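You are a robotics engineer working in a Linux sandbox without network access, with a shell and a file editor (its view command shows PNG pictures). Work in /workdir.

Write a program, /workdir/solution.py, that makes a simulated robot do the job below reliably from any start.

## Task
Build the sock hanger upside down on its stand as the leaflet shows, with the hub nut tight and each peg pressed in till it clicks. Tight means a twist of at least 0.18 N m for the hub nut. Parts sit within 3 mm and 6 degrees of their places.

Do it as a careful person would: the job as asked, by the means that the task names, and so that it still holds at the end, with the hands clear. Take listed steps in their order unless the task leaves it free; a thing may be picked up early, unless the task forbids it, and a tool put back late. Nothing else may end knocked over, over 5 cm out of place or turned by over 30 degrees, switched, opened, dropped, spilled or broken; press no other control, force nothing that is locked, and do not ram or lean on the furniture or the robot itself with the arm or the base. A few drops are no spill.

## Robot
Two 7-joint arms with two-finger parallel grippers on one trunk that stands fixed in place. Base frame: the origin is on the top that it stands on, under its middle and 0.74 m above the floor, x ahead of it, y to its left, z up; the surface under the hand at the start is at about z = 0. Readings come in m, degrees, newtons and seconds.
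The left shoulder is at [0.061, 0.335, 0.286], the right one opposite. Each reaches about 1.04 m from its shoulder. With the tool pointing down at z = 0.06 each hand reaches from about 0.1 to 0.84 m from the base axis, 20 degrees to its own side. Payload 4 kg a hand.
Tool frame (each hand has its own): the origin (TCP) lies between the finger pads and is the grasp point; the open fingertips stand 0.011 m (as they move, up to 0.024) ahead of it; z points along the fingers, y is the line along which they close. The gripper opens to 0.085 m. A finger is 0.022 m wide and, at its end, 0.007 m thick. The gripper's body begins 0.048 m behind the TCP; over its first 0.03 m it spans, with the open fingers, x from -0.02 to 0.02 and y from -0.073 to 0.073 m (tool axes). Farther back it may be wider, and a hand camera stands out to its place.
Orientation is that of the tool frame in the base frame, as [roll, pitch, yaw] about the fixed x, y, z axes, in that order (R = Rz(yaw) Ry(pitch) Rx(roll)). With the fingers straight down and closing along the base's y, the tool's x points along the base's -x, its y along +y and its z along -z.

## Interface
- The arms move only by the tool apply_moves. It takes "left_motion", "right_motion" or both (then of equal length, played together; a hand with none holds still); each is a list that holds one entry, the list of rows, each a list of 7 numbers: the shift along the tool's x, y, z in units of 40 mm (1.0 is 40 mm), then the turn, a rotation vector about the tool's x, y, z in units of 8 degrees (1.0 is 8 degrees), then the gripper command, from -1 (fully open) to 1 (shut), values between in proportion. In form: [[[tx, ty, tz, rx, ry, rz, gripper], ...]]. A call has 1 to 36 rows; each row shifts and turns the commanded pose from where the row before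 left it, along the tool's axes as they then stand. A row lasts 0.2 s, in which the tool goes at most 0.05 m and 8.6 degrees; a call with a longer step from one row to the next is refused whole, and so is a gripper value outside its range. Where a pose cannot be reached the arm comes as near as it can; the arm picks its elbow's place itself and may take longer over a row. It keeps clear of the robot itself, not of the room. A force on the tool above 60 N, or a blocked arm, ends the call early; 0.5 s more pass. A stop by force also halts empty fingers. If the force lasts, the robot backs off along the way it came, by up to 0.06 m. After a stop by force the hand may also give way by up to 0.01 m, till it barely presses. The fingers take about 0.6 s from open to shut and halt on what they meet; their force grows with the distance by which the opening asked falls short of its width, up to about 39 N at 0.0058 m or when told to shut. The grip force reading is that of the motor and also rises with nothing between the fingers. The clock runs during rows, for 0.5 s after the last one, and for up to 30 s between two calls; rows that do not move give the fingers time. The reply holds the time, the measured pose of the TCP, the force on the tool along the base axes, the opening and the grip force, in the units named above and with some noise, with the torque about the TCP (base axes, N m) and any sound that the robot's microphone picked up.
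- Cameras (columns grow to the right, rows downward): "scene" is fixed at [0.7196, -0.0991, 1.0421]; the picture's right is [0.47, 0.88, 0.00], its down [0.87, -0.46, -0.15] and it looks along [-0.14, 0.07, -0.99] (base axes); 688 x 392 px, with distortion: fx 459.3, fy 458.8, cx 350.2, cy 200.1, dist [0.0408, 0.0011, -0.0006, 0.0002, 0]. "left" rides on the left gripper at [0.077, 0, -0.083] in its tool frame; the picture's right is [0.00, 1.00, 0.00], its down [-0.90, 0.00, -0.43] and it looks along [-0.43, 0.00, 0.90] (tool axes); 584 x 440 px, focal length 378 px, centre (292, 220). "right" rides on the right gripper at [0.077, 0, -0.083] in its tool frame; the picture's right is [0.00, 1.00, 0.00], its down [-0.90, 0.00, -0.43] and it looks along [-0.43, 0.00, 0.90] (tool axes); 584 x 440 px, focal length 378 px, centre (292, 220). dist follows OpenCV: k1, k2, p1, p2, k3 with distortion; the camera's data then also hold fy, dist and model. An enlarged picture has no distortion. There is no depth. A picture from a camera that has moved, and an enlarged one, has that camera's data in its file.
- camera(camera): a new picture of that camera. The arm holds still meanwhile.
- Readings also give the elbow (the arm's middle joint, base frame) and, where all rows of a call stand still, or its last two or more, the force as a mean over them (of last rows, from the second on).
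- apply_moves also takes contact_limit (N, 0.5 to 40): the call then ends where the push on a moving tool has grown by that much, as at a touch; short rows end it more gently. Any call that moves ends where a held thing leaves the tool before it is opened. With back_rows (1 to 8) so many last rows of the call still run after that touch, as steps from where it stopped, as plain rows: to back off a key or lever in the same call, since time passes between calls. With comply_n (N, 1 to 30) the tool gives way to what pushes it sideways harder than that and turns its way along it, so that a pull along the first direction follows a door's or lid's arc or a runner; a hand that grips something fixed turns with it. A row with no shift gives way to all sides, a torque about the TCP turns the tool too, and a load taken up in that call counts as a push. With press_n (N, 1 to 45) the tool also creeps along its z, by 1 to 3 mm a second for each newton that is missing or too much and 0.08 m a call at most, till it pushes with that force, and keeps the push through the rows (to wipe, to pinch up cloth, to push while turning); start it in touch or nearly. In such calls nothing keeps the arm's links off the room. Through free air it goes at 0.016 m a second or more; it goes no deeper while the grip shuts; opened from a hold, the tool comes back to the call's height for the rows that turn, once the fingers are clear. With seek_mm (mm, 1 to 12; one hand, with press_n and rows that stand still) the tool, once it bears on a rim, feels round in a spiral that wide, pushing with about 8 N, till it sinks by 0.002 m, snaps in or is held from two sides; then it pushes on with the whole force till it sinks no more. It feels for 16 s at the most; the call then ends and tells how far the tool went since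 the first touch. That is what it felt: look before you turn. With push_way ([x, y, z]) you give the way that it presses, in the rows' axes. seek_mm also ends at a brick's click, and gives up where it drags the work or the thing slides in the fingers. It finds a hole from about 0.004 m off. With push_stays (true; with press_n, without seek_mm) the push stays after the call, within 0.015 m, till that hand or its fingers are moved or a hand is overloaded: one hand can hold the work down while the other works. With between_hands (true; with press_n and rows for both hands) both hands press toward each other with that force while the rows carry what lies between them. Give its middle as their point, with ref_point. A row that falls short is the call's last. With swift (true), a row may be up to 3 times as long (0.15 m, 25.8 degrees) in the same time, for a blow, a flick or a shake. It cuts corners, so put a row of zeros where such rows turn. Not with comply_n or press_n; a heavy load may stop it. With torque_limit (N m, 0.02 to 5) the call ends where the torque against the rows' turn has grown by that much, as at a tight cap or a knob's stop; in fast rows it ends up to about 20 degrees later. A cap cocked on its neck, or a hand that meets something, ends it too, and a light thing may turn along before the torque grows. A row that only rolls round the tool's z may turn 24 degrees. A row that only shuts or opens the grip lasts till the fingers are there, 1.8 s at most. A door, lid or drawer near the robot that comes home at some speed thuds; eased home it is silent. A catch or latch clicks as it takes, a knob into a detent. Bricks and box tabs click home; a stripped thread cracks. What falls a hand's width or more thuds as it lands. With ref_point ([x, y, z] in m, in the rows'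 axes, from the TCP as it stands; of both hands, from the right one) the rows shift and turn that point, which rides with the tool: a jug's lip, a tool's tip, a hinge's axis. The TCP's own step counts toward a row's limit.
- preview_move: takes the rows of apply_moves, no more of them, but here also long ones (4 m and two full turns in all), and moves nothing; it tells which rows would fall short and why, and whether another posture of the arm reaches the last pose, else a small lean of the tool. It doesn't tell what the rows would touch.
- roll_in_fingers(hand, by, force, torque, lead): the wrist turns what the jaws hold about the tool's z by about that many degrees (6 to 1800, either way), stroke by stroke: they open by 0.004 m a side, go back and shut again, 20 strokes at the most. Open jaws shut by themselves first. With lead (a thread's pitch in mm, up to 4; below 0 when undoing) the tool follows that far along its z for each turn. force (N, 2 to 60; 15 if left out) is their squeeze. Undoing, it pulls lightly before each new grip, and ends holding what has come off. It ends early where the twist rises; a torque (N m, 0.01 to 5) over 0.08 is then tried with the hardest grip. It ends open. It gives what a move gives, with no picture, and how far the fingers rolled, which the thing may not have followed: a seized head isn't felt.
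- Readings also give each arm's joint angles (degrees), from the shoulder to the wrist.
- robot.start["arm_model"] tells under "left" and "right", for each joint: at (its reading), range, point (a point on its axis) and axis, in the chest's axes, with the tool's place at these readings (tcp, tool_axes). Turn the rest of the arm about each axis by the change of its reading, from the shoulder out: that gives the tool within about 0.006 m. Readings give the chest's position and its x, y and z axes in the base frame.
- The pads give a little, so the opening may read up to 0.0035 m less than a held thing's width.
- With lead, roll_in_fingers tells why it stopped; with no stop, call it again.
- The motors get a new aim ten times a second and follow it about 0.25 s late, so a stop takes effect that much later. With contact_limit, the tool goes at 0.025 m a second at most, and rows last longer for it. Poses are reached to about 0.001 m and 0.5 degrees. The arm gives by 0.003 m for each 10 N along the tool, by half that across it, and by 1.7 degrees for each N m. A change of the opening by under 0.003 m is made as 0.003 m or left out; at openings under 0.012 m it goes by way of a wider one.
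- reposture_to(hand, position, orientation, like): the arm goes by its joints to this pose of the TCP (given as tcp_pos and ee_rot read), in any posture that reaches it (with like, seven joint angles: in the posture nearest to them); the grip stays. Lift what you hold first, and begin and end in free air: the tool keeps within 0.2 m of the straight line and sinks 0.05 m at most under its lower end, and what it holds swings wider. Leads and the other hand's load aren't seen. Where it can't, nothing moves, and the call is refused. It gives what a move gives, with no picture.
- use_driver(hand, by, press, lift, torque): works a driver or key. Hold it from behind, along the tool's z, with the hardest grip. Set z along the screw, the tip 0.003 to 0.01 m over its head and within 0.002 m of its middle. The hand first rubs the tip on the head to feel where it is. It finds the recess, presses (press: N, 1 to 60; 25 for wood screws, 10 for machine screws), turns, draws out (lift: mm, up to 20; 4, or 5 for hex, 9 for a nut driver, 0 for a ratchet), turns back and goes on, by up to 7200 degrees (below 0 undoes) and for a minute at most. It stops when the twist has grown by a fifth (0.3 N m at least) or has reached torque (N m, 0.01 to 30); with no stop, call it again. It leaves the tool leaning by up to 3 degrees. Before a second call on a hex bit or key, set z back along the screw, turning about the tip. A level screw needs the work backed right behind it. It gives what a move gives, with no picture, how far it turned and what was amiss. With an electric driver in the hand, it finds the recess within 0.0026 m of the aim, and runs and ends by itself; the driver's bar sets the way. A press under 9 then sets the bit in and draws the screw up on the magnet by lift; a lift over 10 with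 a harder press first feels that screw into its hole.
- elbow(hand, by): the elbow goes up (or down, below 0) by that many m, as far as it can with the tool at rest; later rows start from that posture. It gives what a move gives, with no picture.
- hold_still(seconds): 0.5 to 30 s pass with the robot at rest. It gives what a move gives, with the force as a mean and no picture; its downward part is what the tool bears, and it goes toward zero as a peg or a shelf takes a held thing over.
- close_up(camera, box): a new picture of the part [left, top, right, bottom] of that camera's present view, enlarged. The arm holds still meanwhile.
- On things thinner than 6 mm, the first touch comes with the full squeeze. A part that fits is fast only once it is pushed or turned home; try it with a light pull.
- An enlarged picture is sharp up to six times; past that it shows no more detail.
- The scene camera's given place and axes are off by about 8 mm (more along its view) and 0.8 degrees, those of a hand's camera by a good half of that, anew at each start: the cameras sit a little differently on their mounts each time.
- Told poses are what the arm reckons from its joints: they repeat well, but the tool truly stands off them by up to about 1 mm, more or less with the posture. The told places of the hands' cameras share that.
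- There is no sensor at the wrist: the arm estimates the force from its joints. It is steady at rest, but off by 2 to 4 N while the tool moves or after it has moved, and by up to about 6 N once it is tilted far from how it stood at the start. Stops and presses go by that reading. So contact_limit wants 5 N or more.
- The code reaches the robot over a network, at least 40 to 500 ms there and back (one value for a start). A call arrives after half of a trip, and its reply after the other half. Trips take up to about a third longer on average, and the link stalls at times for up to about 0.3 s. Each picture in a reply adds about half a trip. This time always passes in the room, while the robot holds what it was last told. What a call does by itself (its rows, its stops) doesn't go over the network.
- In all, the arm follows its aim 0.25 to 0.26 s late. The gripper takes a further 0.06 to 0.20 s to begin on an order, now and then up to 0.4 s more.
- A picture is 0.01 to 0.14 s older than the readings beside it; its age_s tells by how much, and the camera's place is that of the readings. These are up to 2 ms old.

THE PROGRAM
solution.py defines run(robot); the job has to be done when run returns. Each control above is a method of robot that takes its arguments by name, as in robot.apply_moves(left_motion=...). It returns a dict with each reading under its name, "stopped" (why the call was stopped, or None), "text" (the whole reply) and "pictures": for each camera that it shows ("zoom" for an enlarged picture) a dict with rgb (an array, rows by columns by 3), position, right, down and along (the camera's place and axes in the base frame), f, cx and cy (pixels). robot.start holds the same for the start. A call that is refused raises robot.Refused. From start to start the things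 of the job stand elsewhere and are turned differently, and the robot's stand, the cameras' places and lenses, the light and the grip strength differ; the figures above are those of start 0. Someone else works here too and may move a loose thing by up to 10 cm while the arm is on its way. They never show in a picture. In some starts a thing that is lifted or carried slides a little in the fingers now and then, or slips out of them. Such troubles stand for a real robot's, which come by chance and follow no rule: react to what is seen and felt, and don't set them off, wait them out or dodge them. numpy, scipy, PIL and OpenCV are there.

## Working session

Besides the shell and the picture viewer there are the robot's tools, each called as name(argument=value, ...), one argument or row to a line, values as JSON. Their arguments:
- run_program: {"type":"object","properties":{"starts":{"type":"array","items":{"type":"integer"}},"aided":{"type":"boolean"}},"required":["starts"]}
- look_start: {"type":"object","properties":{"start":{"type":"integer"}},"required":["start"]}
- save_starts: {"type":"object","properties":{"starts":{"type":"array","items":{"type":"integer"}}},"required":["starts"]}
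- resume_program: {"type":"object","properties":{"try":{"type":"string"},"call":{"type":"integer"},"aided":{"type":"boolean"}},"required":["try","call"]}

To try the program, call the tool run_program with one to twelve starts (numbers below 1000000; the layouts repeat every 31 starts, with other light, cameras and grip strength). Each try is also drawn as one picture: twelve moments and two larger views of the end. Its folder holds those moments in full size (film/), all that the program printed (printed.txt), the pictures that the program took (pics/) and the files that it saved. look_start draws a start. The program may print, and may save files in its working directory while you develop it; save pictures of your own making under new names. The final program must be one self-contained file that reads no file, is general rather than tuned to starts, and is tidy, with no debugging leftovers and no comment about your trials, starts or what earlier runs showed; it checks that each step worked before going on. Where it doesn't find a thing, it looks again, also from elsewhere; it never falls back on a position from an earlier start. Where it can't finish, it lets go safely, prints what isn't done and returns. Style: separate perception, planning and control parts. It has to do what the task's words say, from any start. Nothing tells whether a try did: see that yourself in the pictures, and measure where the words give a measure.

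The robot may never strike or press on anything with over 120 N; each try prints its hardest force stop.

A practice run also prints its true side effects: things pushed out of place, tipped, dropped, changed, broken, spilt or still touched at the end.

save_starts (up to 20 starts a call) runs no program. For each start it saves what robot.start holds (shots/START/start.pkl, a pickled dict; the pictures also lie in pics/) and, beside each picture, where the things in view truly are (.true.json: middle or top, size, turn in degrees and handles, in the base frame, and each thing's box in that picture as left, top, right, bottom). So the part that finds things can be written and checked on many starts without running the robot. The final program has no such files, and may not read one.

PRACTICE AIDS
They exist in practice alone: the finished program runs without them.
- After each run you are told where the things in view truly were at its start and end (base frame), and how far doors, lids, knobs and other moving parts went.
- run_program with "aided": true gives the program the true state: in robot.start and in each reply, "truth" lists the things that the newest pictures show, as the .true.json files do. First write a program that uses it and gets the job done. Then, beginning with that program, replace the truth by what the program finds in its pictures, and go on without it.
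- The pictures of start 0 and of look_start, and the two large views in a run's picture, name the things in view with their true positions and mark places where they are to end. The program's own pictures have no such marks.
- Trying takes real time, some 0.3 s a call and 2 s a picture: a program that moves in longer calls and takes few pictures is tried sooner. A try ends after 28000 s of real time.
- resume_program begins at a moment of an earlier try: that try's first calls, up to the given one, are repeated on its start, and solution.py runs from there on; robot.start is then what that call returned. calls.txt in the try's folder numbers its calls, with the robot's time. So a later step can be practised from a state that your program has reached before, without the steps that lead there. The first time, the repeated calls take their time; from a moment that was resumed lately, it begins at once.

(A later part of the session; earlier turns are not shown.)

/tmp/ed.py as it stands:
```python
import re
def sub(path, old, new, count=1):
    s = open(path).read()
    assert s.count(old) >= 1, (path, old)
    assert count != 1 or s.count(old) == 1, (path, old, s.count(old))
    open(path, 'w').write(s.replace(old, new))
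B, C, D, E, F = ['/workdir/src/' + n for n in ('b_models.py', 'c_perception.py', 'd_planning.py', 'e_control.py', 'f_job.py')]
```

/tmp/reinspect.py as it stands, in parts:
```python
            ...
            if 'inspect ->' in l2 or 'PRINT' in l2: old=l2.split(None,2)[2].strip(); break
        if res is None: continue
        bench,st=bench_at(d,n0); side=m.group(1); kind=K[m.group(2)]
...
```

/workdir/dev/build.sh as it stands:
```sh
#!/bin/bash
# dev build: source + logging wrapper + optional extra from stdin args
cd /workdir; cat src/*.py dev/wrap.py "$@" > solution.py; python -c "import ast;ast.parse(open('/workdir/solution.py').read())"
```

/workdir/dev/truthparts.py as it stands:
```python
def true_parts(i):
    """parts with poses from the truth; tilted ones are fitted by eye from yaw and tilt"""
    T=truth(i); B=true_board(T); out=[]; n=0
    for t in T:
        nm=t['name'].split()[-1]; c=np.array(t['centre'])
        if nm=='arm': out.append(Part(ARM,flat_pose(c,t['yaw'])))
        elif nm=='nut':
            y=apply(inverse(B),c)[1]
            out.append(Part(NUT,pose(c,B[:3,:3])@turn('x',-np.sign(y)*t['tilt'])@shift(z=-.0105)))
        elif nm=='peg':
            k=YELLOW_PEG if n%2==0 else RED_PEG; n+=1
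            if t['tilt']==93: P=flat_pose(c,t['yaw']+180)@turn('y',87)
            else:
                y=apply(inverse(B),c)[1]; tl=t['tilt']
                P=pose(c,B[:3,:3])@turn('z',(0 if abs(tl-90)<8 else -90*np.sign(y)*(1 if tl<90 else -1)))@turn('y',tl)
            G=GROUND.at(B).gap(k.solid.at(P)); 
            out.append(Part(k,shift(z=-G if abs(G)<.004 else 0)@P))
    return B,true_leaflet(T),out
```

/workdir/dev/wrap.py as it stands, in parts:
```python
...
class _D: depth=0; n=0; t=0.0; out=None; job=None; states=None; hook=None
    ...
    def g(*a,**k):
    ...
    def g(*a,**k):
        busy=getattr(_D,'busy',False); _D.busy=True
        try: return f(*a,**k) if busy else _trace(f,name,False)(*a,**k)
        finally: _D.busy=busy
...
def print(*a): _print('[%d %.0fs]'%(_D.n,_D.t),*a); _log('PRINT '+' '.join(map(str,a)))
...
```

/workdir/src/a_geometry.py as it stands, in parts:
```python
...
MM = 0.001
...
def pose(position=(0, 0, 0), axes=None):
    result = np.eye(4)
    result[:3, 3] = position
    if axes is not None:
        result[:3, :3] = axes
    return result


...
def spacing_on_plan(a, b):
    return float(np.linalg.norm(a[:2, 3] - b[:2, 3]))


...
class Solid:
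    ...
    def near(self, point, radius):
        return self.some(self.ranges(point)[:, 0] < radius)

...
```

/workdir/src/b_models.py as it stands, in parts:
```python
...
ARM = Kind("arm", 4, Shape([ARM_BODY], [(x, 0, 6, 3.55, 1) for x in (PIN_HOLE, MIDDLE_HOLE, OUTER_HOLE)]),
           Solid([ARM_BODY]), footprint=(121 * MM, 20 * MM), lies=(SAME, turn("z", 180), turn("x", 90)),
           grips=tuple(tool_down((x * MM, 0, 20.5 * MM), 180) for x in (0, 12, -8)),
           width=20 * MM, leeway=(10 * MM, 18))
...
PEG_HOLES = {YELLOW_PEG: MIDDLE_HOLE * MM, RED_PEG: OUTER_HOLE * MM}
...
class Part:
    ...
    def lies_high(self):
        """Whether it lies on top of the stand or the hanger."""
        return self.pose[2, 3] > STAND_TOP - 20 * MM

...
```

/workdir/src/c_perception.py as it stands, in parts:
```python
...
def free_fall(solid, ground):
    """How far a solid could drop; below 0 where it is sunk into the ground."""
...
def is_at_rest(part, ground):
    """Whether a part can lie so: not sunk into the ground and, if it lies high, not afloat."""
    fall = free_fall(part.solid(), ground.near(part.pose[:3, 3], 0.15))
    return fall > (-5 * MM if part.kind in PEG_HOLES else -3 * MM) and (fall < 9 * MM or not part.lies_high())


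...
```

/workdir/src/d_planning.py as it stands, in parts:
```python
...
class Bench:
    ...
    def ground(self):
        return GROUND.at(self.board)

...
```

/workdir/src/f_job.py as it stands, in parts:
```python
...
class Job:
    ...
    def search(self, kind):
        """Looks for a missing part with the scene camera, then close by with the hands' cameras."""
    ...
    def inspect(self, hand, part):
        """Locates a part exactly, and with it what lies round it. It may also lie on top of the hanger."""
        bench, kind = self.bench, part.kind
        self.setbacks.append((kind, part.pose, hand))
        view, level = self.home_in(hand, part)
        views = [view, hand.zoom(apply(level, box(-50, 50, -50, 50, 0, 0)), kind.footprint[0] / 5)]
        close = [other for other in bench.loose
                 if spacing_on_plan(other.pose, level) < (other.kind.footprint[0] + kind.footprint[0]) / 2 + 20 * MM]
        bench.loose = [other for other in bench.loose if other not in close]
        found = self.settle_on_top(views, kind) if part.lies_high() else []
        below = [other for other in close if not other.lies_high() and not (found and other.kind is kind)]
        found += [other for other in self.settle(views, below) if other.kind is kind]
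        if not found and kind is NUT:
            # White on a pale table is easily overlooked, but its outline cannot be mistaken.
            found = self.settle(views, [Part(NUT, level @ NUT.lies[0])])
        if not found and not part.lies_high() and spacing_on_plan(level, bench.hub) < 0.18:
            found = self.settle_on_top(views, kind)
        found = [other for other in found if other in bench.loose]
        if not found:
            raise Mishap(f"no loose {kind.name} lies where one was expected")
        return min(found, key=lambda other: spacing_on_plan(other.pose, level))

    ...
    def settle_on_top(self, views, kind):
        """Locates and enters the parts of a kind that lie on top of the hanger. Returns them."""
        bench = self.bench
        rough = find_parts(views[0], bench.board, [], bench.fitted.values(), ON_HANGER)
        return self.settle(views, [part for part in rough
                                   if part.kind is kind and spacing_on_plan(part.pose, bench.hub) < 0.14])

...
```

```bash
cd /workdir; cat > /tmp/e2.py <<'E'
exec(open('/tmp/ed.py').read())
sub(F,'''        found = self.settle_on_top(views, kind) if part.lies_high() else []
''','''        found = self.settle_on_top(views, kind) if spacing_on_plan(level, bench.hub) < 0.18 else []
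''')
sub(F,'''        if not found and not part.lies_high() and spacing_on_plan(level, bench.hub) < 0.18:
            found = self.settle_on_top(views, kind)
''','')
E
python /tmp/e2.py; ls runs | grep -v fake | tr '\n' ' '
(timeout 560 python /tmp/reinspect.py 025_start22 025_start20 025_start18 024_start16 024_start17 > /tmp/ri1.txt 2>&1 &) ; timeout 560 python /tmp/reinspect.py 025_start21 025_start23 024_start18 024_start19 > /tmp/ri2.txt 2>&1; sleep 5; wc -l /tmp/ri?.txt
```

```text
002_start1 003_start1 004_start0 005_start3 006_start0 006_start4 006_start8 007_start3 008_start3 009_start3 010_start0 010_start1 010_start11 010_start3 010_start5 010_start9 011_start1 011_start11 011_start3 011_start5 012_start0 012_start11 012_start2 012_start4 013_start0 014_start0 015_start1 015_start10 015_start6 015_start7 015_start8 016_start1 017_start1 018_start1 019_start0 019_start1 019_start2 019_start5 019_start6 019_start9 020_start1 021_start1 022_start1 023_start12 023_start13 023_start14 023_start15 024_start14 024_start16 024_start17 024_start18 024_start19 025_start18 025_start20 025_start21 025_start22 025_start23    95 /tmp/ri1.txt
   77 /tmp/ri2.txt
  172 total
```

```bash
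cd /workdir; pgrep -f reinspect; cat > /tmp/cmp.py <<'E'
import re,sys
import numpy as np
for l in open('/tmp/ri1.txt').readlines()+open('/tmp/ri2.txt').readlines():
    if '||' not in l: print(l.rstrip()); continue
    a,b=l.split('||'); g=lambda s:(lambda m:np.array(m.groups(),float) if m else None)(re.search(r'<(\S+) (\S+) (\S+) y',s))
    p,q=g(a),g(b)
    if (p is None)!=(q is None) or (p is not None and np.linalg.norm(p-q)>2.5): print(l.rstrip()[1:190])
E
python /tmp/cmp.py
```

```text
25_start22 108 arm <680.9 -172.4 13.7 y-78.8 t22> s0.90   || old PRINT Trying again: no loose arm lies where one was expected. 9.0s
25_start22 115 arm <680.9 -171.9 14.9 y-78.9 t21> s0.91   || old PRINT Trying again: no loose arm lies where one was expected. 1.5s
25_start18 104 arm <527.1 -12.9 88.9 y102.0 t89> s0.83   || old arm<469.2 -24.7 19.0 y-168.1 t0> s0.98 10.5s
25_start18 293 yellow peg <687.2 305.7 14.9 y157.2 t72> s0.89   || old yellow peg<688.9 304.6 20.4 y157.3 t71> s0.92 1.7s
24_start16 55 yellow peg <406.5 -138.0 18.4 y-139.9 t84> s0.55   || old yellow peg<408.8 -140.5 18.5 y-139.5 t85> s0.57 17.4s
24_start16 489 arm no loose arm lies where one was expected   || old arm<574.9 -175.9 84.5 y-136.0 t88> s0.52 4.0s
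24_start16 501 arm <556.2 -158.8 80.5 y-45.4 t4> s0.96   || old arm<554.6 -156.7 88.3 y134.8 t6> s0.77 4.7s
24_start16 513 arm no loose arm lies where one was expected   || old arm<595.0 -179.6 80.1 y142.4 t3> s0.78 12.0s
24_start17 64 yellow peg <436.0 88.7 79.2 y95.7 t84> s0.50   || old yellow peg<432.4 120.8 19.2 y96.1 t88> s0.92 8.8s
25_start21 198 yellow peg <438.0 109.5 22.8 y29.5 t85> s0.77   || old yellow peg<438.5 109.7 20.3 y29.5 t86> s0.77 10.4s
25_start23 42 yellow peg <420.4 139.9 83.1 y-90.7 t89> s0.50   || old yellow peg<417.0 114.3 20.1 y86.2 t86> s0.85 15.9s
24_start18 151 arm no loose arm lies where one was expected   || old arm<545.3 31.4 23.7 y39.5 t88> s0.67 2.5s
24_start18 161 arm no loose arm lies where one was expected   || old arm<561.8 12.1 22.4 y39.6 t89> s0.62 5.8s
24_start18 176 arm <550.7 34.9 83.0 y-50.3 t5> s0.95   || old arm<545.1 33.6 22.2 y39.6 t89> s0.62 2.5s
24_start18 190 arm no loose arm lies where one was expected   || old arm<545.6 30.8 23.0 y40.8 t89> s0.67 2.6s
24_start18 204 arm no loose arm lies where one was expected   || old arm<552.2 8.3 21.9 y40.9 t87> s0.53 2.5s
24_start18 217 arm no loose arm lies where one was expected   || old arm<548.2 27.8 23.9 y40.9 t88> s0.63 2.5s
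24_start18 230 arm no loose arm lies where one was expected   || old arm<546.0 32.0 23.2 y40.8 t88> s0.71 2.5s
24_start18 239 arm <551.7 35.7 82.4 y-49.0 t4> s0.95   || old arm<566.7 9.9 26.8 y41.0 t89> s0.67 2.5s
24_start18 256 arm no loose arm lies where one was expected   || old arm<545.5 31.7 23.4 y40.8 t88> s0.68 2.4s
24_start18 267 arm no loose arm lies where one was expected   || old arm<562.8 14.1 27.1 y41.0 t90> s0.65 5.8s
24_start18 284 arm <551.6 35.9 83.0 y-49.0 t4> s0.97   || old arm<548.9 30.9 22.3 y40.9 t88> s0.67 2.5s
24_start18 297 arm no loose arm lies where one was expected   || old arm<545.8 32.5 23.3 y41.4 t89> s0.74 2.4s
24_start18 305 arm <551.9 36.0 82.6 y-48.2 t4> s0.94   || old arm<567.2 11.1 27.6 y41.8 t89> s0.74 2.2s
24_start18 313 arm no loose arm lies where one was expected   || old arm<554.2 22.2 23.6 y41.7 t88> s0.62 2.6s
24_start18 328 arm no loose arm lies where one was expected   || old arm<554.9 24.3 22.0 y41.9 t88> s0.68 2.5s
24_start18 342 arm no loose arm lies where one was expected   || old arm<582.5 4.4 86.2 y133.3 t7> s0.81 2.7s
24_start19 43 arm <423.6 -49.6 86.4 y124.1 t90> s0.88   || old arm<379.6 -79.6 19.5 y-146.0 t1> s0.97 11.1s
24_start19 326 arm <504.9 -122.7 27.2 y90.0 t4> s0.75   || old arm<503.8 -169.8 17.5 y-179.9 t1> s0.81 42.2s
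24_start19 344 arm <400.0 -186.8 20.8 y47.7 t10> s0.75   || old arm<393.0 -195.3 22.3 y-131.5 t10> s0.80 36.4s
```

```bash
cd /workdir; cat > /tmp/e3.py <<'E'
exec(open('/tmp/ed.py').read())
sub(F,'''        found = self.settle_on_top(views, kind) if spacing_on_plan(level, bench.hub) < 0.18 else []
''','''        by_the_stand = spacing_on_plan(level, bench.hub) < 0.18
        top_first = part.lies_high() or (by_the_stand and kind is ARM)
        found = self.settle_on_top(views, kind) if top_first else []
''')
sub(F,'''        found = [other for other in found if other in bench.loose]
''','''        if not found and by_the_stand and not top_first:
            found = self.settle_on_top(views, kind)
        found = [other for other in found if other in bench.loose]
''')
sub(C,'''    """Whether a part can lie so: not sunk into the ground and, if it lies high, not afloat."""
    fall = free_fall(part.kind.shape, part.pose, ground.near(part.pose[:3, 3], 0.15))
    return fall > (-5 * MM if part.kind in PEG_HOLES else -3 * MM) and (fall < 9 * MM or not part.lies_high())
''','''    """Whether a part can lie so: not sunk into the ground and, if it lies high, neither afloat nor on edge."""
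    fall = free_fall(part.kind.shape, part.pose, ground.near(part.pose[:3, 3], 0.15))
    is_shaky = fall > 9 * MM or (part.kind is ARM and abs(part.pose[2, 2]) < 0.5)
    return fall > (-5 * MM if part.kind in PEG_HOLES else -3 * MM) and not (is_shaky and part.lies_high())
''')
E
python /tmp/e3.py
sed -i 's/        if res is None: continue/        if res is None or (os.environ.get("ONLY") and m.group(2)!=os.environ["ONLY"]): continue/' /tmp/reinspect.py
export ONLY=arm; (timeout 560 python /tmp/reinspect.py 025_start22 025_start20 025_start18 024_start16 024_start17 024_start14 023_start12 023_start13 > /tmp/ri1.txt 2>&1 &) ; timeout 560 python /tmp/reinspect.py 025_start21 025_start23 024_start18 024_start19 023_start14 023_start15 > /tmp/ri2.txt 2>&1; sleep 5; wc -l /tmp/ri?.txt; python /tmp/cmp.py
```

```text
   42 /tmp/ri1.txt
   55 /tmp/ri2.txt
   97 total
25_start22 108 arm <680.9 -172.4 13.7 y-78.8 t22> s0.90   || old PRINT Trying again: no loose arm lies where one was expected. 9.6s
25_start22 115 arm <680.9 -171.9 14.9 y-78.9 t21> s0.91   || old PRINT Trying again: no loose arm lies where one was expected. 1.6s
24_start16 489 arm no loose arm lies where one was expected   || old arm<574.9 -175.9 84.5 y-136.0 t88> s0.52 3.6s
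24_start16 501 arm <556.2 -158.8 80.5 y-45.4 t4> s0.96   || old arm<554.6 -156.7 88.3 y134.8 t6> s0.77 5.1s
24_start16 513 arm no loose arm lies where one was expected   || old arm<595.0 -179.6 80.1 y142.4 t3> s0.78 11.9s
24_start18 151 arm no loose arm lies where one was expected   || old arm<545.3 31.4 23.7 y39.5 t88> s0.67 2.5s
24_start18 161 arm no loose arm lies where one was expected   || old arm<561.8 12.1 22.4 y39.6 t89> s0.62 6.0s
24_start18 176 arm <550.7 34.9 83.0 y-50.3 t5> s0.95   || old arm<545.1 33.6 22.2 y39.6 t89> s0.62 2.4s
24_start18 190 arm no loose arm lies where one was expected   || old arm<545.6 30.8 23.0 y40.8 t89> s0.67 2.5s
24_start18 204 arm no loose arm lies where one was expected   || old arm<552.2 8.3 21.9 y40.9 t87> s0.53 2.7s
24_start18 217 arm no loose arm lies where one was expected   || old arm<548.2 27.8 23.9 y40.9 t88> s0.63 2.5s
24_start18 230 arm no loose arm lies where one was expected   || old arm<546.0 32.0 23.2 y40.8 t88> s0.71 2.8s
24_start18 239 arm <551.7 35.7 82.4 y-49.0 t4> s0.95   || old arm<566.7 9.9 26.8 y41.0 t89> s0.67 2.7s
24_start18 256 arm no loose arm lies where one was expected   || old arm<545.5 31.7 23.4 y40.8 t88> s0.68 2.6s
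24_start18 267 arm no loose arm lies where one was expected   || old arm<562.8 14.1 27.1 y41.0 t90> s0.65 6.2s
24_start18 284 arm <551.6 35.9 83.0 y-49.0 t4> s0.97   || old arm<548.9 30.9 22.3 y40.9 t88> s0.67 2.7s
24_start18 297 arm no loose arm lies where one was expected   || old arm<545.8 32.5 23.3 y41.4 t89> s0.74 2.5s
24_start18 305 arm <551.9 36.0 82.6 y-48.2 t4> s0.94   || old arm<567.2 11.1 27.6 y41.8 t89> s0.74 2.5s
24_start18 313 arm no loose arm lies where one was expected   || old arm<554.2 22.2 23.6 y41.7 t88> s0.62 2.9s
24_start18 328 arm no loose arm lies where one was expected   || old arm<554.9 24.3 22.0 y41.9 t88> s0.68 2.6s
24_start18 342 arm no loose arm lies where one was expected   || old arm<582.5 4.4 86.2 y133.3 t7> s0.81 2.7s
24_start19 326 arm <504.9 -122.7 27.2 y90.0 t4> s0.75   || old arm<503.8 -169.8 17.5 y-179.9 t1> s0.81 42.9s
24_start19 344 arm <400.0 -186.8 20.8 y47.7 t10> s0.75   || old arm<393.0 -195.3 22.3 y-131.5 t10> s0.80 39.4s
24_start19 531 arm <435.6 80.5 82.9 y-53.5 t2> s0.95   || old arm<383.8 -10.6 19.1 y179.9 t1> s0.97 14.8s
24_start19 611 arm no loose arm lies where one was expected   || old arm<383.7 -8.9 16.4 y179.5 t0> s0.98 14.9s
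24_start19 791 arm <437.3 82.1 81.9 y-55.1 t2> s0.92   || old arm<383.9 -10.9 18.8 y-179.8 t1> s0.97 6.4s
24_start19 872 arm no loose arm lies where one was expected   || old arm<383.7 -8.8 16.7 y179.6 t1> s0.98 12.2s
```

```bash
cd /workdir; dev/tr 024_start19 322 346 170 | grep -v ' # [LR] mv' | head -40; cd dev; python rp.py 024_start19 325 326 343 344
```

```text
323 471.4 # camera right
323 471.4 fit_pose -> (<505.0 -9.4 -2.0 y89.8 t0>, 0.8308)
323 471.4 find_parts -> (arm<504.4 -175.4 17.0 y89.8 t0> s0.82, arm<454.4 -173.2 17.0 y179.8 t0> s0.47)
325 474.0 # camera right
325 474.0 fit_pose -> (<505.2 -9.5 -1.9 y89.8 t0>, 0.9012)
325 474.0 find_parts -> (arm<504.5 -173.5 17.1 y89.8 t0> s0.84, arm<454.5 -171.3 17.1 y179.8 t0> s0.45, arm<554.5 -171.7 17.1 y179.8 t0> s0.44)
326 474.0 # close_up right box=(113, 37, 474, 309)
326 474.0 locate -> arm<504.4 -122.7 26.9 y90.0 t4> s0.75
326 474.0 locate -> arm<503.8 -169.8 17.5 y-179.9 t1> s0.81
326 474.0 locate -> arm<503.8 -169.8 17.5 y-179.9 t1> s0.81
326 474.0 inspect -> arm<503.8 -169.8 17.5 y-179.9 t1> s0.81
326 474.0 pick (right, arm<503.8 -169.8 17.5 y-179.9 t1> s0.81)
326 474.0 plan_grasp -> Grasp(<482.2 -169.6 37.5 y-0.0 t13> o34 w20 c6.3)
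326 474.0 approach (right, arm<503.8 -169.8 17.5 y-179.9 t1> s0.81, <482.2 -169.6 37.5 y-0.0 t13>, 0.034)
328 496.1 # close_up right box=(0, 0, 584, 440)
328 496.1 fit_pose -> (<503.3 -169.6 17.5 y179.9 t1>, 0.6291)
330 498.8 approach -> <481.7 -169.4 37.5 y-0.2 t13>
331 500.4 feel -> -0.0002103
332 501.5 shut_on -> True
333 502.7 line_up (right, 0)
335 505.7 # close_up right box=(0, 0, 584, 440)
335 505.7 fit_load -> (Load(arm [26.2, -0.3, 15.8, 0.8, -167.3, -0.1] w20), 0.7191)
335 505.7 fit_pose -> (<504.5 -10.2 76.2 y129.2 t0>, 0.7778)
335 505.7 fit_pose -> (<504.5 -10.3 76.2 y125.9 t0>, 0.8621)
335 505.7 fit_pose -> (<504.5 -10.2 76.2 y133.8 t0>, 0.7574)
335 505.7 PRINT Trying again: the arm has slid in the fingers.
335 505.7 put_aside (right)
335 505.7 plan_put_aside -> <388.5 -173.8 37.3 y-44.4 t13>
337 512.0 feel -> 0.01283
339 514.5 fit (arm, 0)
340 517.1 inspect (left, arm<404.4 -188.8 17.0 y134.6 t0> s1.00)
343 522.3 # camera left
343 522.3 fit_pose -> (<504.6 -10.3 0.2 y89.8 t0>, 0.7212)
343 522.3 find_parts -> (arm<337.6 -287.7 19.2 y131.8 t0> s0.80, arm<402.0 -183.9 19.2 y-132.2 t0> s0.72, arm<364.1 -151.8 19.2 y137.8 t0> s0.43, arm<451.7 -242.1 19.2 y1
344 522.3 # close_up left box=(110, 48, 460, 312)
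344 522.3 locate -> arm<341.4 -277.4 23.1 y42.0 t86> s0.42
344 522.3 locate -> arm<341.0 -288.3 18.3 y-47.6 t1> s0.92
344 522.3 locate -> arm<393.0 -195.3 22.3 y-131.5 t10> s0.80
344 522.3 locate -> arm<398.8 -185.6 19.1 y134.8 t1> s0.59
344 522.3 locate -> arm<451.3 -237.7 21.6 y-45.3 t7> s0.60
```

View /workdir/pics/m.png

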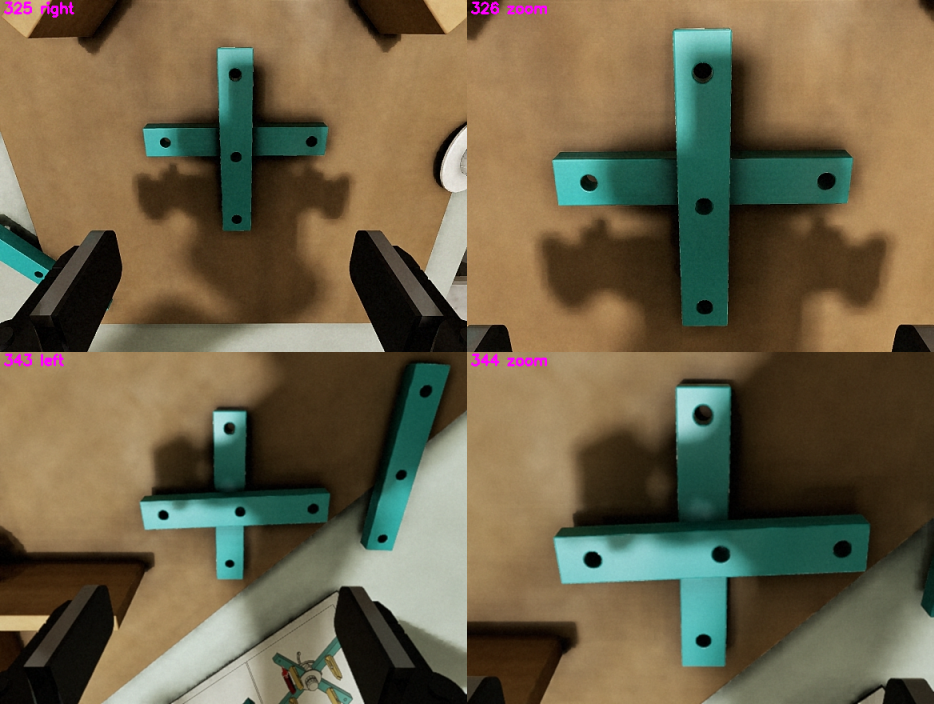

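```bash
cd /workdir/dev; python lint.py; (timeout 560 python fake.py 3 > /tmp/f3.txt 2>&1 &); timeout 560 python fake.py 5t > /tmp/f5.txt 2>&1; sleep 3; tail -5 /tmp/f3.txt /tmp/f5.txt | cut -c1-200; ./build.sh
```

```text
unused top ['run']
unused def run
unused local start_nut {'_index'}
long []
tail: option used in invalid context -- 5
```

```bash
for f in /tmp/f3.txt /tmp/f5.txt; do tail -n 6 $f | cut -c1-200; echo; done; pgrep -f fake.py
```

```text
[352 733s] Fitted red peg 2 of 4.
[378 781s] Fitted red peg 3 of 4.
[404 825s] Fitted red peg 4 of 4.
[415 845s] The sock hanger is built.
calls 415, t 845, cpu 127
[415 845s] calls 415 t 845 cpu 89 pics 111 seated 13

[670 1516s] Fitted red peg 3 of 4.
[679 1534s] Trying again: the red peg needs another grip.
[709 1593s] Fitted red peg 4 of 4.
[720 1614s] The sock hanger is built.
calls 720, t 1614, cpu 459
[720 1614s] calls 720 t 1614 cpu 387 pics 201 seated 13
```

run_program(
  starts=[24,25,26,27,28,29,30],
)

```text
start 24: the program ran to its end; ended at 1247 s after 592 calls; force stops 0; side effects: none; picture: runs/026_start24/film.png
truly, at the start (base frame, m): hanger arm middle [0.377, -0.074, 0.018], turned -94.0 degrees; hanger arm middle [0.612, -0.301, 0.018], turned -135.0 degrees; hanger arm middle [0.635, -0.126, 0.018], turned -96.0 degrees; hanger arm middle [0.426, -0.206, 0.018], turned 35.0 degrees; swivel peg middle [0.681, 0.191, 0.015], turned 5.0 degrees; swivel peg middle [0.664, 0.153, 0.019], turned 0.0 degrees; swivel peg middle [0.463, 0.094, 0.019], turned 152.0 degrees; swivel peg middle [0.56, 0.128, 0.019], turned -62.0 degrees; swivel peg middle [0.583, 0.031, 0.019], turned -139.0 degrees; swivel peg middle [0.323, 0.307, 0.008], turned 178.0 degrees; swivel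 peg middle [0.443, -0.112, 0.019], turned 11.0 degrees; swivel peg middle [0.406, 0.279, 0.019], turned 146.0 degrees; hub nut middle [0.68, 0.045, 0.019], turned 177.0 degrees; hanger hub middle [0.505, -0.01, 0.055], turned 135.0 degrees; sock hanger leaflet middle [0.201, 0.027, 0.133], turned 91.0 degrees; hanger work board middle [0.505, -0.01, 0.038], turned 90.0 degrees
truly, at the end (base frame, m): hanger arm middle [0.556, -0.06, 0.082], turned -44.0 degrees; hanger arm middle [0.554, 0.04, 0.082], turned 45.0 degrees; hanger arm middle [0.454, -0.061, 0.082], turned -134.0 degrees; hanger arm middle [0.454, 0.04, 0.082], turned 135.0 degrees; swivel peg middle [0.553, -0.057, 0.113], turned 135.0 degrees; swivel peg middle [0.421, 0.073, 0.113], turned 135.0 degrees; swivel peg middle [0.456, 0.038, 0.113], turned 135.0 degrees; swivel peg middle [0.422, -0.095, 0.113], turned -134.0 degrees; swivel peg middle [0.552, 0.037, 0.113], turned -134.0 degrees; swivel peg middle [0.587, 0.073, 0.113], turned -134.0 degrees; swivel peg middle [0.457, -0.059, 0.113], turned -134.0 degrees; swivel peg middle [0.589, -0.092, 0.113], turned 136.0 degrees; hub nut middle [0.504, -0.01, 0.098], turned 116.0 degrees
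[46 94s] Trying again: the yellow peg had to be drawn clear first.
[58 116s] Trying again: the yellow peg slipped out of the right hand.
[85 196s] Trying again: the yellow peg had to be drawn clear first.
[131 282s] Fitted arm 1 of 4.
[156 326s] Fitted arm 2 of 4.
[167 347s] Trying again: the arm needs another grip.
[191 393s] Fitted arm 3 of 4.
[209 424s] Fitted arm 4 of 4.
[223 456s] Trying again: the hub nut needs another grip.
[249 546s] Fitted hub nut 1 of 1.
[266 670s] The hub nut is tight.
[337 808s] Fitted yellow peg 1 of 4.
[369 860s] Fitted yellow peg 2 of 4.
[402 914s] Fitted yellow peg 3 of 4.
[434 970s] Fitted yellow peg 4 of 4.
[463 1017s] Fitted red peg 1 of 4.
[495 1072s] Fitted red peg 2 of 4.
[527 1126s] Fitted red peg 3 of 4.
[538 1147s] Trying again: the red peg needs another grip.
[580 1226s] Fitted red peg 4 of 4.
[592 1247s] The sock hanger is built.
calls 592, t 1247, cpu 176

start 25: the program ran to its end; ended at 1726 s after 782 calls; force stops 0; side effects: none; picture: runs/026_start25/film.png
truly, at the start (base frame, m): hanger arm middle [0.475, -0.069, 0.018], turned 101.0 degrees; hanger arm middle [0.528, -0.218, 0.018], turned 24.0 degrees; hanger arm middle [0.705, -0.13, 0.006], turned 93.0 degrees; hanger arm middle [0.392, -0.018, 0.018], turned -78.0 degrees; swivel peg middle [0.298, 0.237, 0.007], turned 122.0 degrees; swivel peg middle [0.657, 0.195, 0.019], turned 120.0 degrees; swivel peg middle [0.574, 0.202, 0.019], turned -179.0 degrees; swivel peg middle [0.576, 0.24, 0.019], turned -5.0 degrees; swivel peg middle [0.413, 0.115, 0.019], turned 33.0 degrees; swivel peg middle [0.307, 0.348, 0.007], turned -149.0 degrees; swivel peg middle [0.583, 0.399, 0.019], turned -39.0 degrees; swivel peg middle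 [0.383, 0.376, 0.019], turned -14.0 degrees; hub nut middle [0.675, 0.299, 0.021], turned -57.0 degrees; sock hanger leaflet middle [0.188, -0.028, 0.133], turned 98.0 degrees; hanger hub middle [0.505, 0.09, 0.055], turned 135.0 degrees; hanger work board middle [0.505, 0.09, 0.038], turned 90.0 degrees
truly, at the end (base frame, m): hanger arm middle [0.454, 0.04, 0.082], turned -135.0 degrees; hanger arm middle [0.555, 0.039, 0.082], turned -45.0 degrees; hanger arm middle [0.556, 0.14, 0.082], turned 45.0 degrees; hanger arm middle [0.454, 0.141, 0.082], turned 135.0 degrees; swivel peg middle [0.457, 0.138, 0.113], turned 135.0 degrees; swivel peg middle [0.422, 0.008, 0.113], turned 44.0 degrees; swivel peg middle [0.553, 0.042, 0.113], turned 136.0 degrees; swivel peg middle [0.589, 0.173, 0.113], turned -135.0 degrees; swivel peg middle [0.554, 0.138, 0.113], turned -134.0 degrees; swivel peg middle [0.587, 0.007, 0.113], turned -44.0 degrees; swivel peg middle [0.457, 0.043, 0.113], turned 45.0 degrees; swivel peg middle [0.421, 0.174, 0.113], turned 136.0 degrees; hub nut middle [0.504, 0.09, 0.098], turned -178.0 degrees; hanger hub middle [0.504, 0.09, 0.055], turned 134.0 degrees
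[135 277s] Fitted arm 1 of 4.
[141 292s] Trying again: the arm has moved.
[163 321s] Fitted arm 2 of 4.
[184 356s] Fitted arm 3 of 4.
[204 382s] Fitted arm 4 of 4.
[219 406s] Trying again: the hub nut needs another grip.
[245 498s] Fitted hub nut 1 of 1.
[265 625s] The hub nut is tight.
[289 663s] Trying again: no loose yellow peg lies where one was expected.
[348 753s] Undoing the nut: arm 4 lies upside down.
[481 1172s] Fitted hub nut 1 of 1.
[499 1292s] The hub nut is tight.
[551 1376s] Fitted yellow peg 1 of 4.
[583 1421s] Fitted yellow peg 2 of 4.
[610 1464s] Fitted yellow peg 3 of 4.
[640 1510s] Fitted yellow peg 4 of 4.
[669 1556s] Fitted red peg 1 of 4.
[699 1604s] Fitted red peg 2 of 4.
[732 1651s] Fitted red peg 3 of 4.
[762 1697s] Fitted red peg 4 of 4.
[782 1726s] The sock hanger is built.
calls 782, t 1726, cpu 194

start 26: the program ran to its end; ended at 1085 s after 501 calls; force stops 0; side effects: none; picture: runs/026_start26/film.png
truly, at the start (base frame, m): hanger arm middle [0.627, -0.191, 0.018], turned 136.0 degrees; hanger arm middle [0.494, -0.199, 0.018], turned 108.0 degrees; hanger arm middle [0.648, 0.056, 0.018], turned -15.0 degrees; hanger arm middle [0.387, -0.205, 0.018], turned -45.0 degrees; swivel peg middle [0.479, -0.011, 0.019], turned 53.0 degrees; swivel peg middle [0.657, 0.117, 0.019], turned 154.0 degrees; swivel peg middle [0.508, 0.173, 0.019], turned -67.0 degrees; swivel peg middle [0.556, 0.386, 0.019], turned 162.0 degrees; swivel peg middle [0.632, 0.428, 0.019], turned -114.0 degrees; swivel peg middle [0.35, 0.38, 0.019], turned 44.0 degrees; swivel peg middle [0.445, 0.32, 0.028], turned 169.0 degrees; swivel peg middle [0.388, 0.384, 0.019], turned 21.0 degrees; hub nut middle [0.646, 0.183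, 0.023], turned 121.0 degrees; hanger hub middle [0.505, 0.09, 0.055], turned 135.0 degrees; hanger work board middle [0.505, 0.09, 0.038], turned 90.0 degrees; sock hanger leaflet middle [0.196, -0.04, 0.133], turned 91.0 degrees
truly, at the end (base frame, m): hanger arm middle [0.456, 0.141, 0.082], turned 135.0 degrees; hanger arm middle [0.556, 0.039, 0.082], turned -45.0 degrees; hanger arm middle [0.557, 0.139, 0.082], turned 44.0 degrees; hanger arm middle [0.454, 0.04, 0.082], turned -136.0 degrees; swivel peg middle [0.457, 0.043, 0.113], turned -136.0 degrees; swivel peg middle [0.421, 0.008, 0.113], turned 43.0 degrees; swivel peg middle [0.458, 0.139, 0.113], turned 136.0 degrees; swivel peg middle [0.423, 0.174, 0.113], turned 135.0 degrees; swivel peg middle [0.553, 0.041, 0.113], turned 134.0 degrees; swivel peg middle [0.591, 0.172, 0.113], turned -136.0 degrees; swivel peg middle [0.555, 0.137, 0.113], turned 44.0 degrees; swivel peg middle [0.589, 0.005, 0.113], turned 135.0 degrees; hub nut middle [0.505, 0.09, 0.098], turned 38.0 degrees; hanger hub middle [0.505, 0.09, 0.055], turned 133.0 degrees
[102 213s] Fitted arm 1 of 4.
[122 256s] Fitted arm 2 of 4.
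[141 287s] Fitted arm 3 of 4.
[160 323s] Fitted arm 4 of 4.
[181 406s] Fitted hub nut 1 of 1.
[198 536s] The hub nut is tight.
[260 641s] Fitted yellow peg 1 of 4.
[289 687s] Fitted yellow peg 2 of 4.
[320 738s] Fitted yellow peg 3 of 4.
[325 749s] Trying again: the yellow peg has moved.
[329 757s] Trying again: no loose yellow peg lies where one was expected.
[363 835s] Fitted yellow peg 4 of 4.
[393 890s] Fitted red peg 1 of 4.
[426 950s] Fitted red peg 2 of 4.
[461 1013s] Fitted red peg 3 of 4.
[490 1063s] Fitted red peg 4 of 4.
[501 1084s] The sock hanger is built.
calls 501, t 1084, cpu 110

start 27: the program ran to its end; ended at 1029 s after 528 calls; force stops 0; side effects: none; picture: runs/026_start27/film.png
truly, at the start (base frame, m): hanger arm middle [0.59, -0.292, 0.018], turned 86.0 degrees; hanger arm middle [0.375, -0.254, 0.018], turned 179.0 degrees; hanger arm middle [0.414, -0.158, 0.018], turned -36.0 degrees; hanger arm middle [0.655, -0.251, 0.018], turned 71.0 degrees; swivel peg middle [0.577, 0.278, 0.019], turned -32.0 degrees; swivel peg middle [0.493, 0.099, 0.019], turned 112.0 degrees; swivel peg middle [0.43, -0.009, 0.019], turned 167.0 degrees; swivel peg middle [0.539, 0.128, 0.019], turned 138.0 degrees; swivel peg middle [0.648, 0.283, 0.019], turned -162.0 degrees; swivel peg middle [0.421, 0.274, 0.019], turned 25.0 degrees; swivel peg middle [0.602, 0.093, 0.019], turned -67.0 degrees; swivel peg middle [0.355, 0.266, 0.019], turned -1.0 degrees; hub nut middle [0.68, -0.132, 0.02], turned 57.0 degrees; sock hanger leaflet middle [0.206, -0.009, 0.133], turned 85.0 degrees; hanger hub middle [0.505, -0.01, 0.055], turned 135.0 degrees; hanger work board middle [0.505, -0.01, 0.038], turned 90.0 degrees
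truly, at the end (base frame, m): hanger arm middle [0.455, -0.06, 0.082], turned -135.0 degrees; hanger arm middle [0.555, 0.042, 0.082], turned 45.0 degrees; hanger arm middle [0.454, 0.041, 0.082], turned 135.0 degrees; hanger arm middle [0.555, -0.06, 0.082], turned -45.0 degrees; swivel peg middle [0.552, -0.057, 0.113], turned 136.0 degrees; swivel peg middle [0.422, -0.093, 0.113], turned 45.0 degrees; swivel peg middle [0.457, 0.039, 0.113], turned 136.0 degrees; swivel peg middle [0.421, 0.074, 0.113], turned 136.0 degrees; swivel peg middle [0.554, 0.04, 0.113], turned -135.0 degrees; swivel peg middle [0.588, -0.093, 0.113], turned 135.0 degrees; swivel peg middle [0.457, -0.057, 0.113], turned -134.0 degrees; swivel peg middle [0.588, 0.075, 0.113], turned -134.0 degrees; hub nut middle [0.505, -0.009, 0.098], turned 26.0 degrees
[94 179s] Fitted arm 1 of 4.
[113 206s] Fitted arm 2 of 4.
[133 237s] Fitted arm 3 of 4.
[153 270s] Fitted arm 4 of 4.
[166 290s] Trying again: the hub nut needs another grip.
[190 366s] Fitted hub nut 1 of 1.
[235 578s] The hub nut is tight.
[289 662s] Fitted yellow peg 1 of 4.
[319 707s] Fitted yellow peg 2 of 4.
[348 750s] Fitted yellow peg 3 of 4.
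[380 798s] Fitted yellow peg 4 of 4.
[412 849s] Fitted red peg 1 of 4.
[444 901s] Fitted red peg 2 of 4.
[474 948s] Fitted red peg 3 of 4.
[506 999s] Fitted red peg 4 of 4.
[528 1029s] The sock hanger is built.
calls 528, t 1029, cpu 98

start 28: the program ran to its end; ended at 1960 s after 792 calls; force stops 0; side effects: none; picture: runs/026_start28/film.png
truly, at the start (base frame, m): hanger arm middle [0.696, -0.132, 0.006], turned 92.0 degrees; hanger arm middle [0.533, -0.125, 0.018], turned -6.0 degrees; hanger arm middle [0.482, -0.304, 0.018], turned -69.0 degrees; hanger arm middle [0.385, -0.24, 0.018], turned -47.0 degrees; swivel peg middle [0.397, -0.075, 0.019], turned 37.0 degrees; swivel peg middle [0.428, -0.014, 0.019], turned 96.0 degrees; swivel peg middle [0.548, 0.319, 0.019], turned 47.0 degrees; swivel peg middle [0.648, 0.171, 0.019], turned -36.0 degrees; swivel peg middle [0.425, 0.208, 0.019], turned 5.0 degrees; swivel peg middle [0.413, 0.304, 0.019], turned 104.0 degrees; swivel peg middle [0.524, 0.109, 0.019], turned -175.0 degrees; swivel peg middle [0.497, 0.313, 0.019], turned -83.0 degrees; hub nut middle [0.656, 0.065, 0.023], turned 153.0 degrees; hanger hub middle [0.505, -0.01, 0.055], turned 135.0 degrees; sock hanger leaflet middle [0.171, -0.031, 0.133], turned 86.0 degrees; hanger work board middle [0.505, -0.01, 0.038], turned 90.0 degrees
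truly, at the end (base frame, m): hanger arm middle [0.556, 0.039, 0.082], turned 45.0 degrees; hanger arm middle [0.454, 0.039, 0.082], turned 136.0 degrees; hanger arm middle [0.455, -0.062, 0.082], turned -134.0 degrees; hanger arm middle [0.556, -0.061, 0.082], turned -44.0 degrees; swivel peg middle [0.554, 0.037, 0.113], turned 45.0 degrees; swivel peg middle [0.589, -0.093, 0.113], turned 136.0 degrees; swivel peg middle [0.553, -0.058, 0.113], turned 136.0 degrees; swivel peg middle [0.59, 0.072, 0.113], turned 45.0 degrees; swivel peg middle [0.457, -0.06, 0.113], turned -133.0 degrees; swivel peg middle [0.421, 0.072, 0.113], turned 136.0 degrees; swivel peg middle [0.456, 0.037, 0.113], turned 135.0 degrees; swivel peg middle [0.423, -0.096, 0.113], turned 47.0 degrees; hub nut middle [0.505, -0.011, 0.098], turned -112.0 degrees
[90 192s] Fitted arm 1 of 4.
[109 225s] Fitted arm 2 of 4.
[120 248s] Trying again: the arm slipped out of the left hand.
[133 280s] Trying again: the arm slipped out of the right hand.
[139 304s] Trying again: the arm has moved.
[152 335s] Trying again: the fingers missed the arm.
[164 369s] Trying again: the fingers missed the arm.
[184 400s] Fitted arm 3 of 4.
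[195 429s] Trying again: the arm needs another grip.
[220 474s] Fitted arm 4 of 4.
[244 563s] Fitted hub nut 1 of 1.
[291 769s] The hub nut is tight.
[342 863s] Fitted yellow peg 1 of 4.
[391 940s] Undoing the nut: arm 4 lies upside down.
[524 1401s] Fitted hub nut 1 of 1.
[540 1524s] The hub nut is tight.
[595 1624s] Fitted yellow peg 2 of 4.
[626 1676s] Fitted yellow peg 3 of 4.
[655 1726s] Fitted yellow peg 4 of 4.
[686 1779s] Fitted red peg 1 of 4.
[717 1830s] Fitted red peg 2 of 4.
[749 1885s] Fitted red peg 3 of 4.
[780 1937s] Fitted red peg 4 of 4.
[792 1960s] The sock hanger is built.
calls 792, t 1960, cpu 184

start 29: the program ran to its end; ended at 1290 s after 668 calls; force stops 0; side effects: none; picture: runs/026_start29/film.png
truly, at the start (base frame, m): hanger arm middle [0.683, -0.264, 0.01], turned -87.0 degrees; hanger arm middle [0.535, -0.251, 0.018], turned -86.0 degrees; hanger arm middle [0.39, -0.189, 0.018], turned -130.0 degrees; hanger arm middle [0.367, -0.344, 0.018], turned 128.0 degrees; swivel peg middle [0.661, 0.019, 0.019], turned 96.0 degrees; swivel peg middle [0.545, 0.044, 0.019], turned -164.0 degrees; swivel peg middle [0.577, 0.26, 0.008], turned 80.0 degrees; swivel peg middle [0.362, 0.071, 0.019], turned -88.0 degrees; swivel peg middle [0.627, 0.028, 0.019], turned 145.0 degrees; swivel peg middle [0.442, 0.195, 0.019], turned 29.0 degrees; swivel peg middle [0.504, 0.099, 0.019], turned -177.0 degrees; swivel peg middle [0.519, 0.178, 0.019], turned 138.0 degrees; hub nut middle [0.606, -0.327, 0.023], turned -135.0 degrees; hanger hub middle [0.505, -0.11, 0.055], turned 135.0 degrees; hanger work board middle [0.505, -0.11, 0.038], turned 90.0 degrees; sock hanger leaflet middle [0.215, -0.032, 0.133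], turned 86.0 degrees
truly, at the end (base frame, m): hanger arm middle [0.555, -0.06, 0.082], turned 45.0 degrees; hanger arm middle [0.454, -0.059, 0.082], turned 134.0 degrees; hanger arm middle [0.454, -0.161, 0.082], turned -135.0 degrees; hanger arm middle [0.555, -0.161, 0.082], turned -44.0 degrees; swivel peg middle [0.457, -0.159, 0.113], turned 44.0 degrees; swivel peg middle [0.589, -0.193, 0.113], turned 136.0 degrees; swivel peg middle [0.457, -0.062, 0.113], turned 136.0 degrees; swivel peg middle [0.589, -0.027, 0.113], turned -135.0 degrees; swivel peg middle [0.554, -0.062, 0.113], turned 46.0 degrees; swivel peg middle [0.422, -0.193, 0.113], turned 45.0 degrees; swivel peg middle [0.553, -0.158, 0.113], turned 136.0 degrees; swivel peg middle [0.422, -0.026, 0.113], turned 135.0 degrees; hub nut middle [0.505, -0.111, 0.098], turned -174.0 degrees; hanger hub middle [0.505, -0.111, 0.055], turned 135.0 degrees
[73 147s] Fitted arm 1 of 4.
[95 183s] Fitted arm 2 of 4.
[108 206s] Trying again: the arm needs another grip.
[121 229s] Trying again: the arm needs another grip.
[135 252s] Trying again: the arm needs another grip.
[150 276s] Trying again: the arm needs another grip.
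[173 309s] Fitted arm 3 of 4.
[256 432s] Trying again: the arm does not go onto its seat.
[266 455s] Trying again: no loose arm lies where one was expected.
[285 492s] Fitted arm 4 of 4.
[308 574s] Fitted hub nut 1 of 1.
[328 698s] The hub nut is tight.
[362 769s] Trying again: the yellow peg needs another grip.
[396 828s] Fitted yellow peg 1 of 4.
[426 885s] Fitted yellow peg 2 of 4.
[468 949s] Fitted yellow peg 3 of 4.
[497 1000s] Fitted yellow peg 4 of 4.
[542 1068s] Fitted red peg 1 of 4.
[572 1120s] Fitted red peg 2 of 4.
[585 1147s] Trying again: the red peg needs another grip.
[619 1211s] Fitted red peg 3 of 4.
[648 1259s] Fitted red peg 4 of 4.
[668 1290s] The sock hanger is built.
calls 668, t 1290, cpu 155

start 30: the program ran to its end; ended at 1030 s after 531 calls; force stops 0; side effects: none; picture: runs/026_start30/film.png
truly, at the start (base frame, m): hanger arm middle [0.635, -0.012, 0.006], turned -87.0 degrees; hanger arm middle [0.479, -0.205, 0.018], turned -82.0 degrees; hanger arm middle [0.46, -0.063, 0.018], turned 169.0 degrees; hanger arm middle [0.355, -0.263, 0.018], turned 178.0 degrees; swivel peg middle [0.363, 0.195, 0.019], turned 3.0 degrees; swivel peg middle [0.478, 0.156, 0.019], turned 10.0 degrees; swivel peg middle [0.509, 0.337, 0.019], turned -56.0 degrees; swivel peg middle [0.587, 0.247, 0.019], turned 88.0 degrees; swivel peg middle [0.352, -0.024, 0.019], turned -162.0 degrees; swivel peg middle [0.368, 0.318, 0.019], turned -13.0 degrees; swivel peg middle [0.538, 0.382, 0.019], turned 66.0 degrees; swivel peg middle [0.256, 0.312, 0.007], turned 91.0 degrees; hub nut middle [0.632, 0.118, 0.019], turned 171.0 degrees; hanger hub middle [0.455, 0.04, 0.055], turned 135.0 degrees; sock hanger leaflet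 middle [0.159, -0.034, 0.133], turned 89.0 degrees; hanger work board middle [0.455, 0.04, 0.038], turned 90.0 degrees
truly, at the end (base frame, m): hanger arm middle [0.503, -0.012, 0.082], turned -46.0 degrees; hanger arm middle [0.405, 0.092, 0.082], turned 134.0 degrees; hanger arm middle [0.506, 0.09, 0.082], turned 44.0 degrees; hanger arm middle [0.403, -0.01, 0.082], turned -136.0 degrees; swivel peg middle [0.502, -0.01, 0.113], turned 134.0 degrees; swivel peg middle [0.535, -0.046, 0.113], turned 134.0 degrees; swivel peg middle [0.505, 0.088, 0.113], turned 45.0 degrees; swivel peg middle [0.372, 0.126, 0.113], turned 134.0 degrees; swivel peg middle [0.407, -0.007, 0.113], turned 45.0 degrees; swivel peg middle [0.54, 0.122, 0.113], turned -135.0 degrees; swivel peg middle [0.407, 0.089, 0.113], turned 134.0 degrees; swivel peg middle [0.37, -0.042, 0.113], turned 45.0 degrees; hub nut middle [0.454, 0.04, 0.098], turned 17.0 degrees
[90 175s] Fitted arm 1 of 4.
[110 202s] Fitted arm 2 of 4.
[123 224s] Trying again: the arm had to be drawn clear first.
[134 242s] Trying again: the arm had to be drawn clear first.
[146 270s] Trying again: the fingers missed the arm.
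[163 293s] Fitted arm 3 of 4.
[187 352s] Fitted arm 4 of 4.
[211 442s] Fitted hub nut 1 of 1.
[229 566s] The hub nut is tight.
[283 656s] Fitted yellow peg 1 of 4.
[313 703s] Fitted yellow peg 2 of 4.
[345 750s] Fitted yellow peg 3 of 4.
[378 795s] Fitted yellow peg 4 of 4.
[410 845s] Fitted red peg 1 of 4.
[442 892s] Fitted red peg 2 of 4.
[471 937s] Fitted red peg 3 of 4.
[510 997s] Fitted red peg 4 of 4.
[531 1030s] The sock hanger is built.
calls 531, t 1030, cpu 127
```

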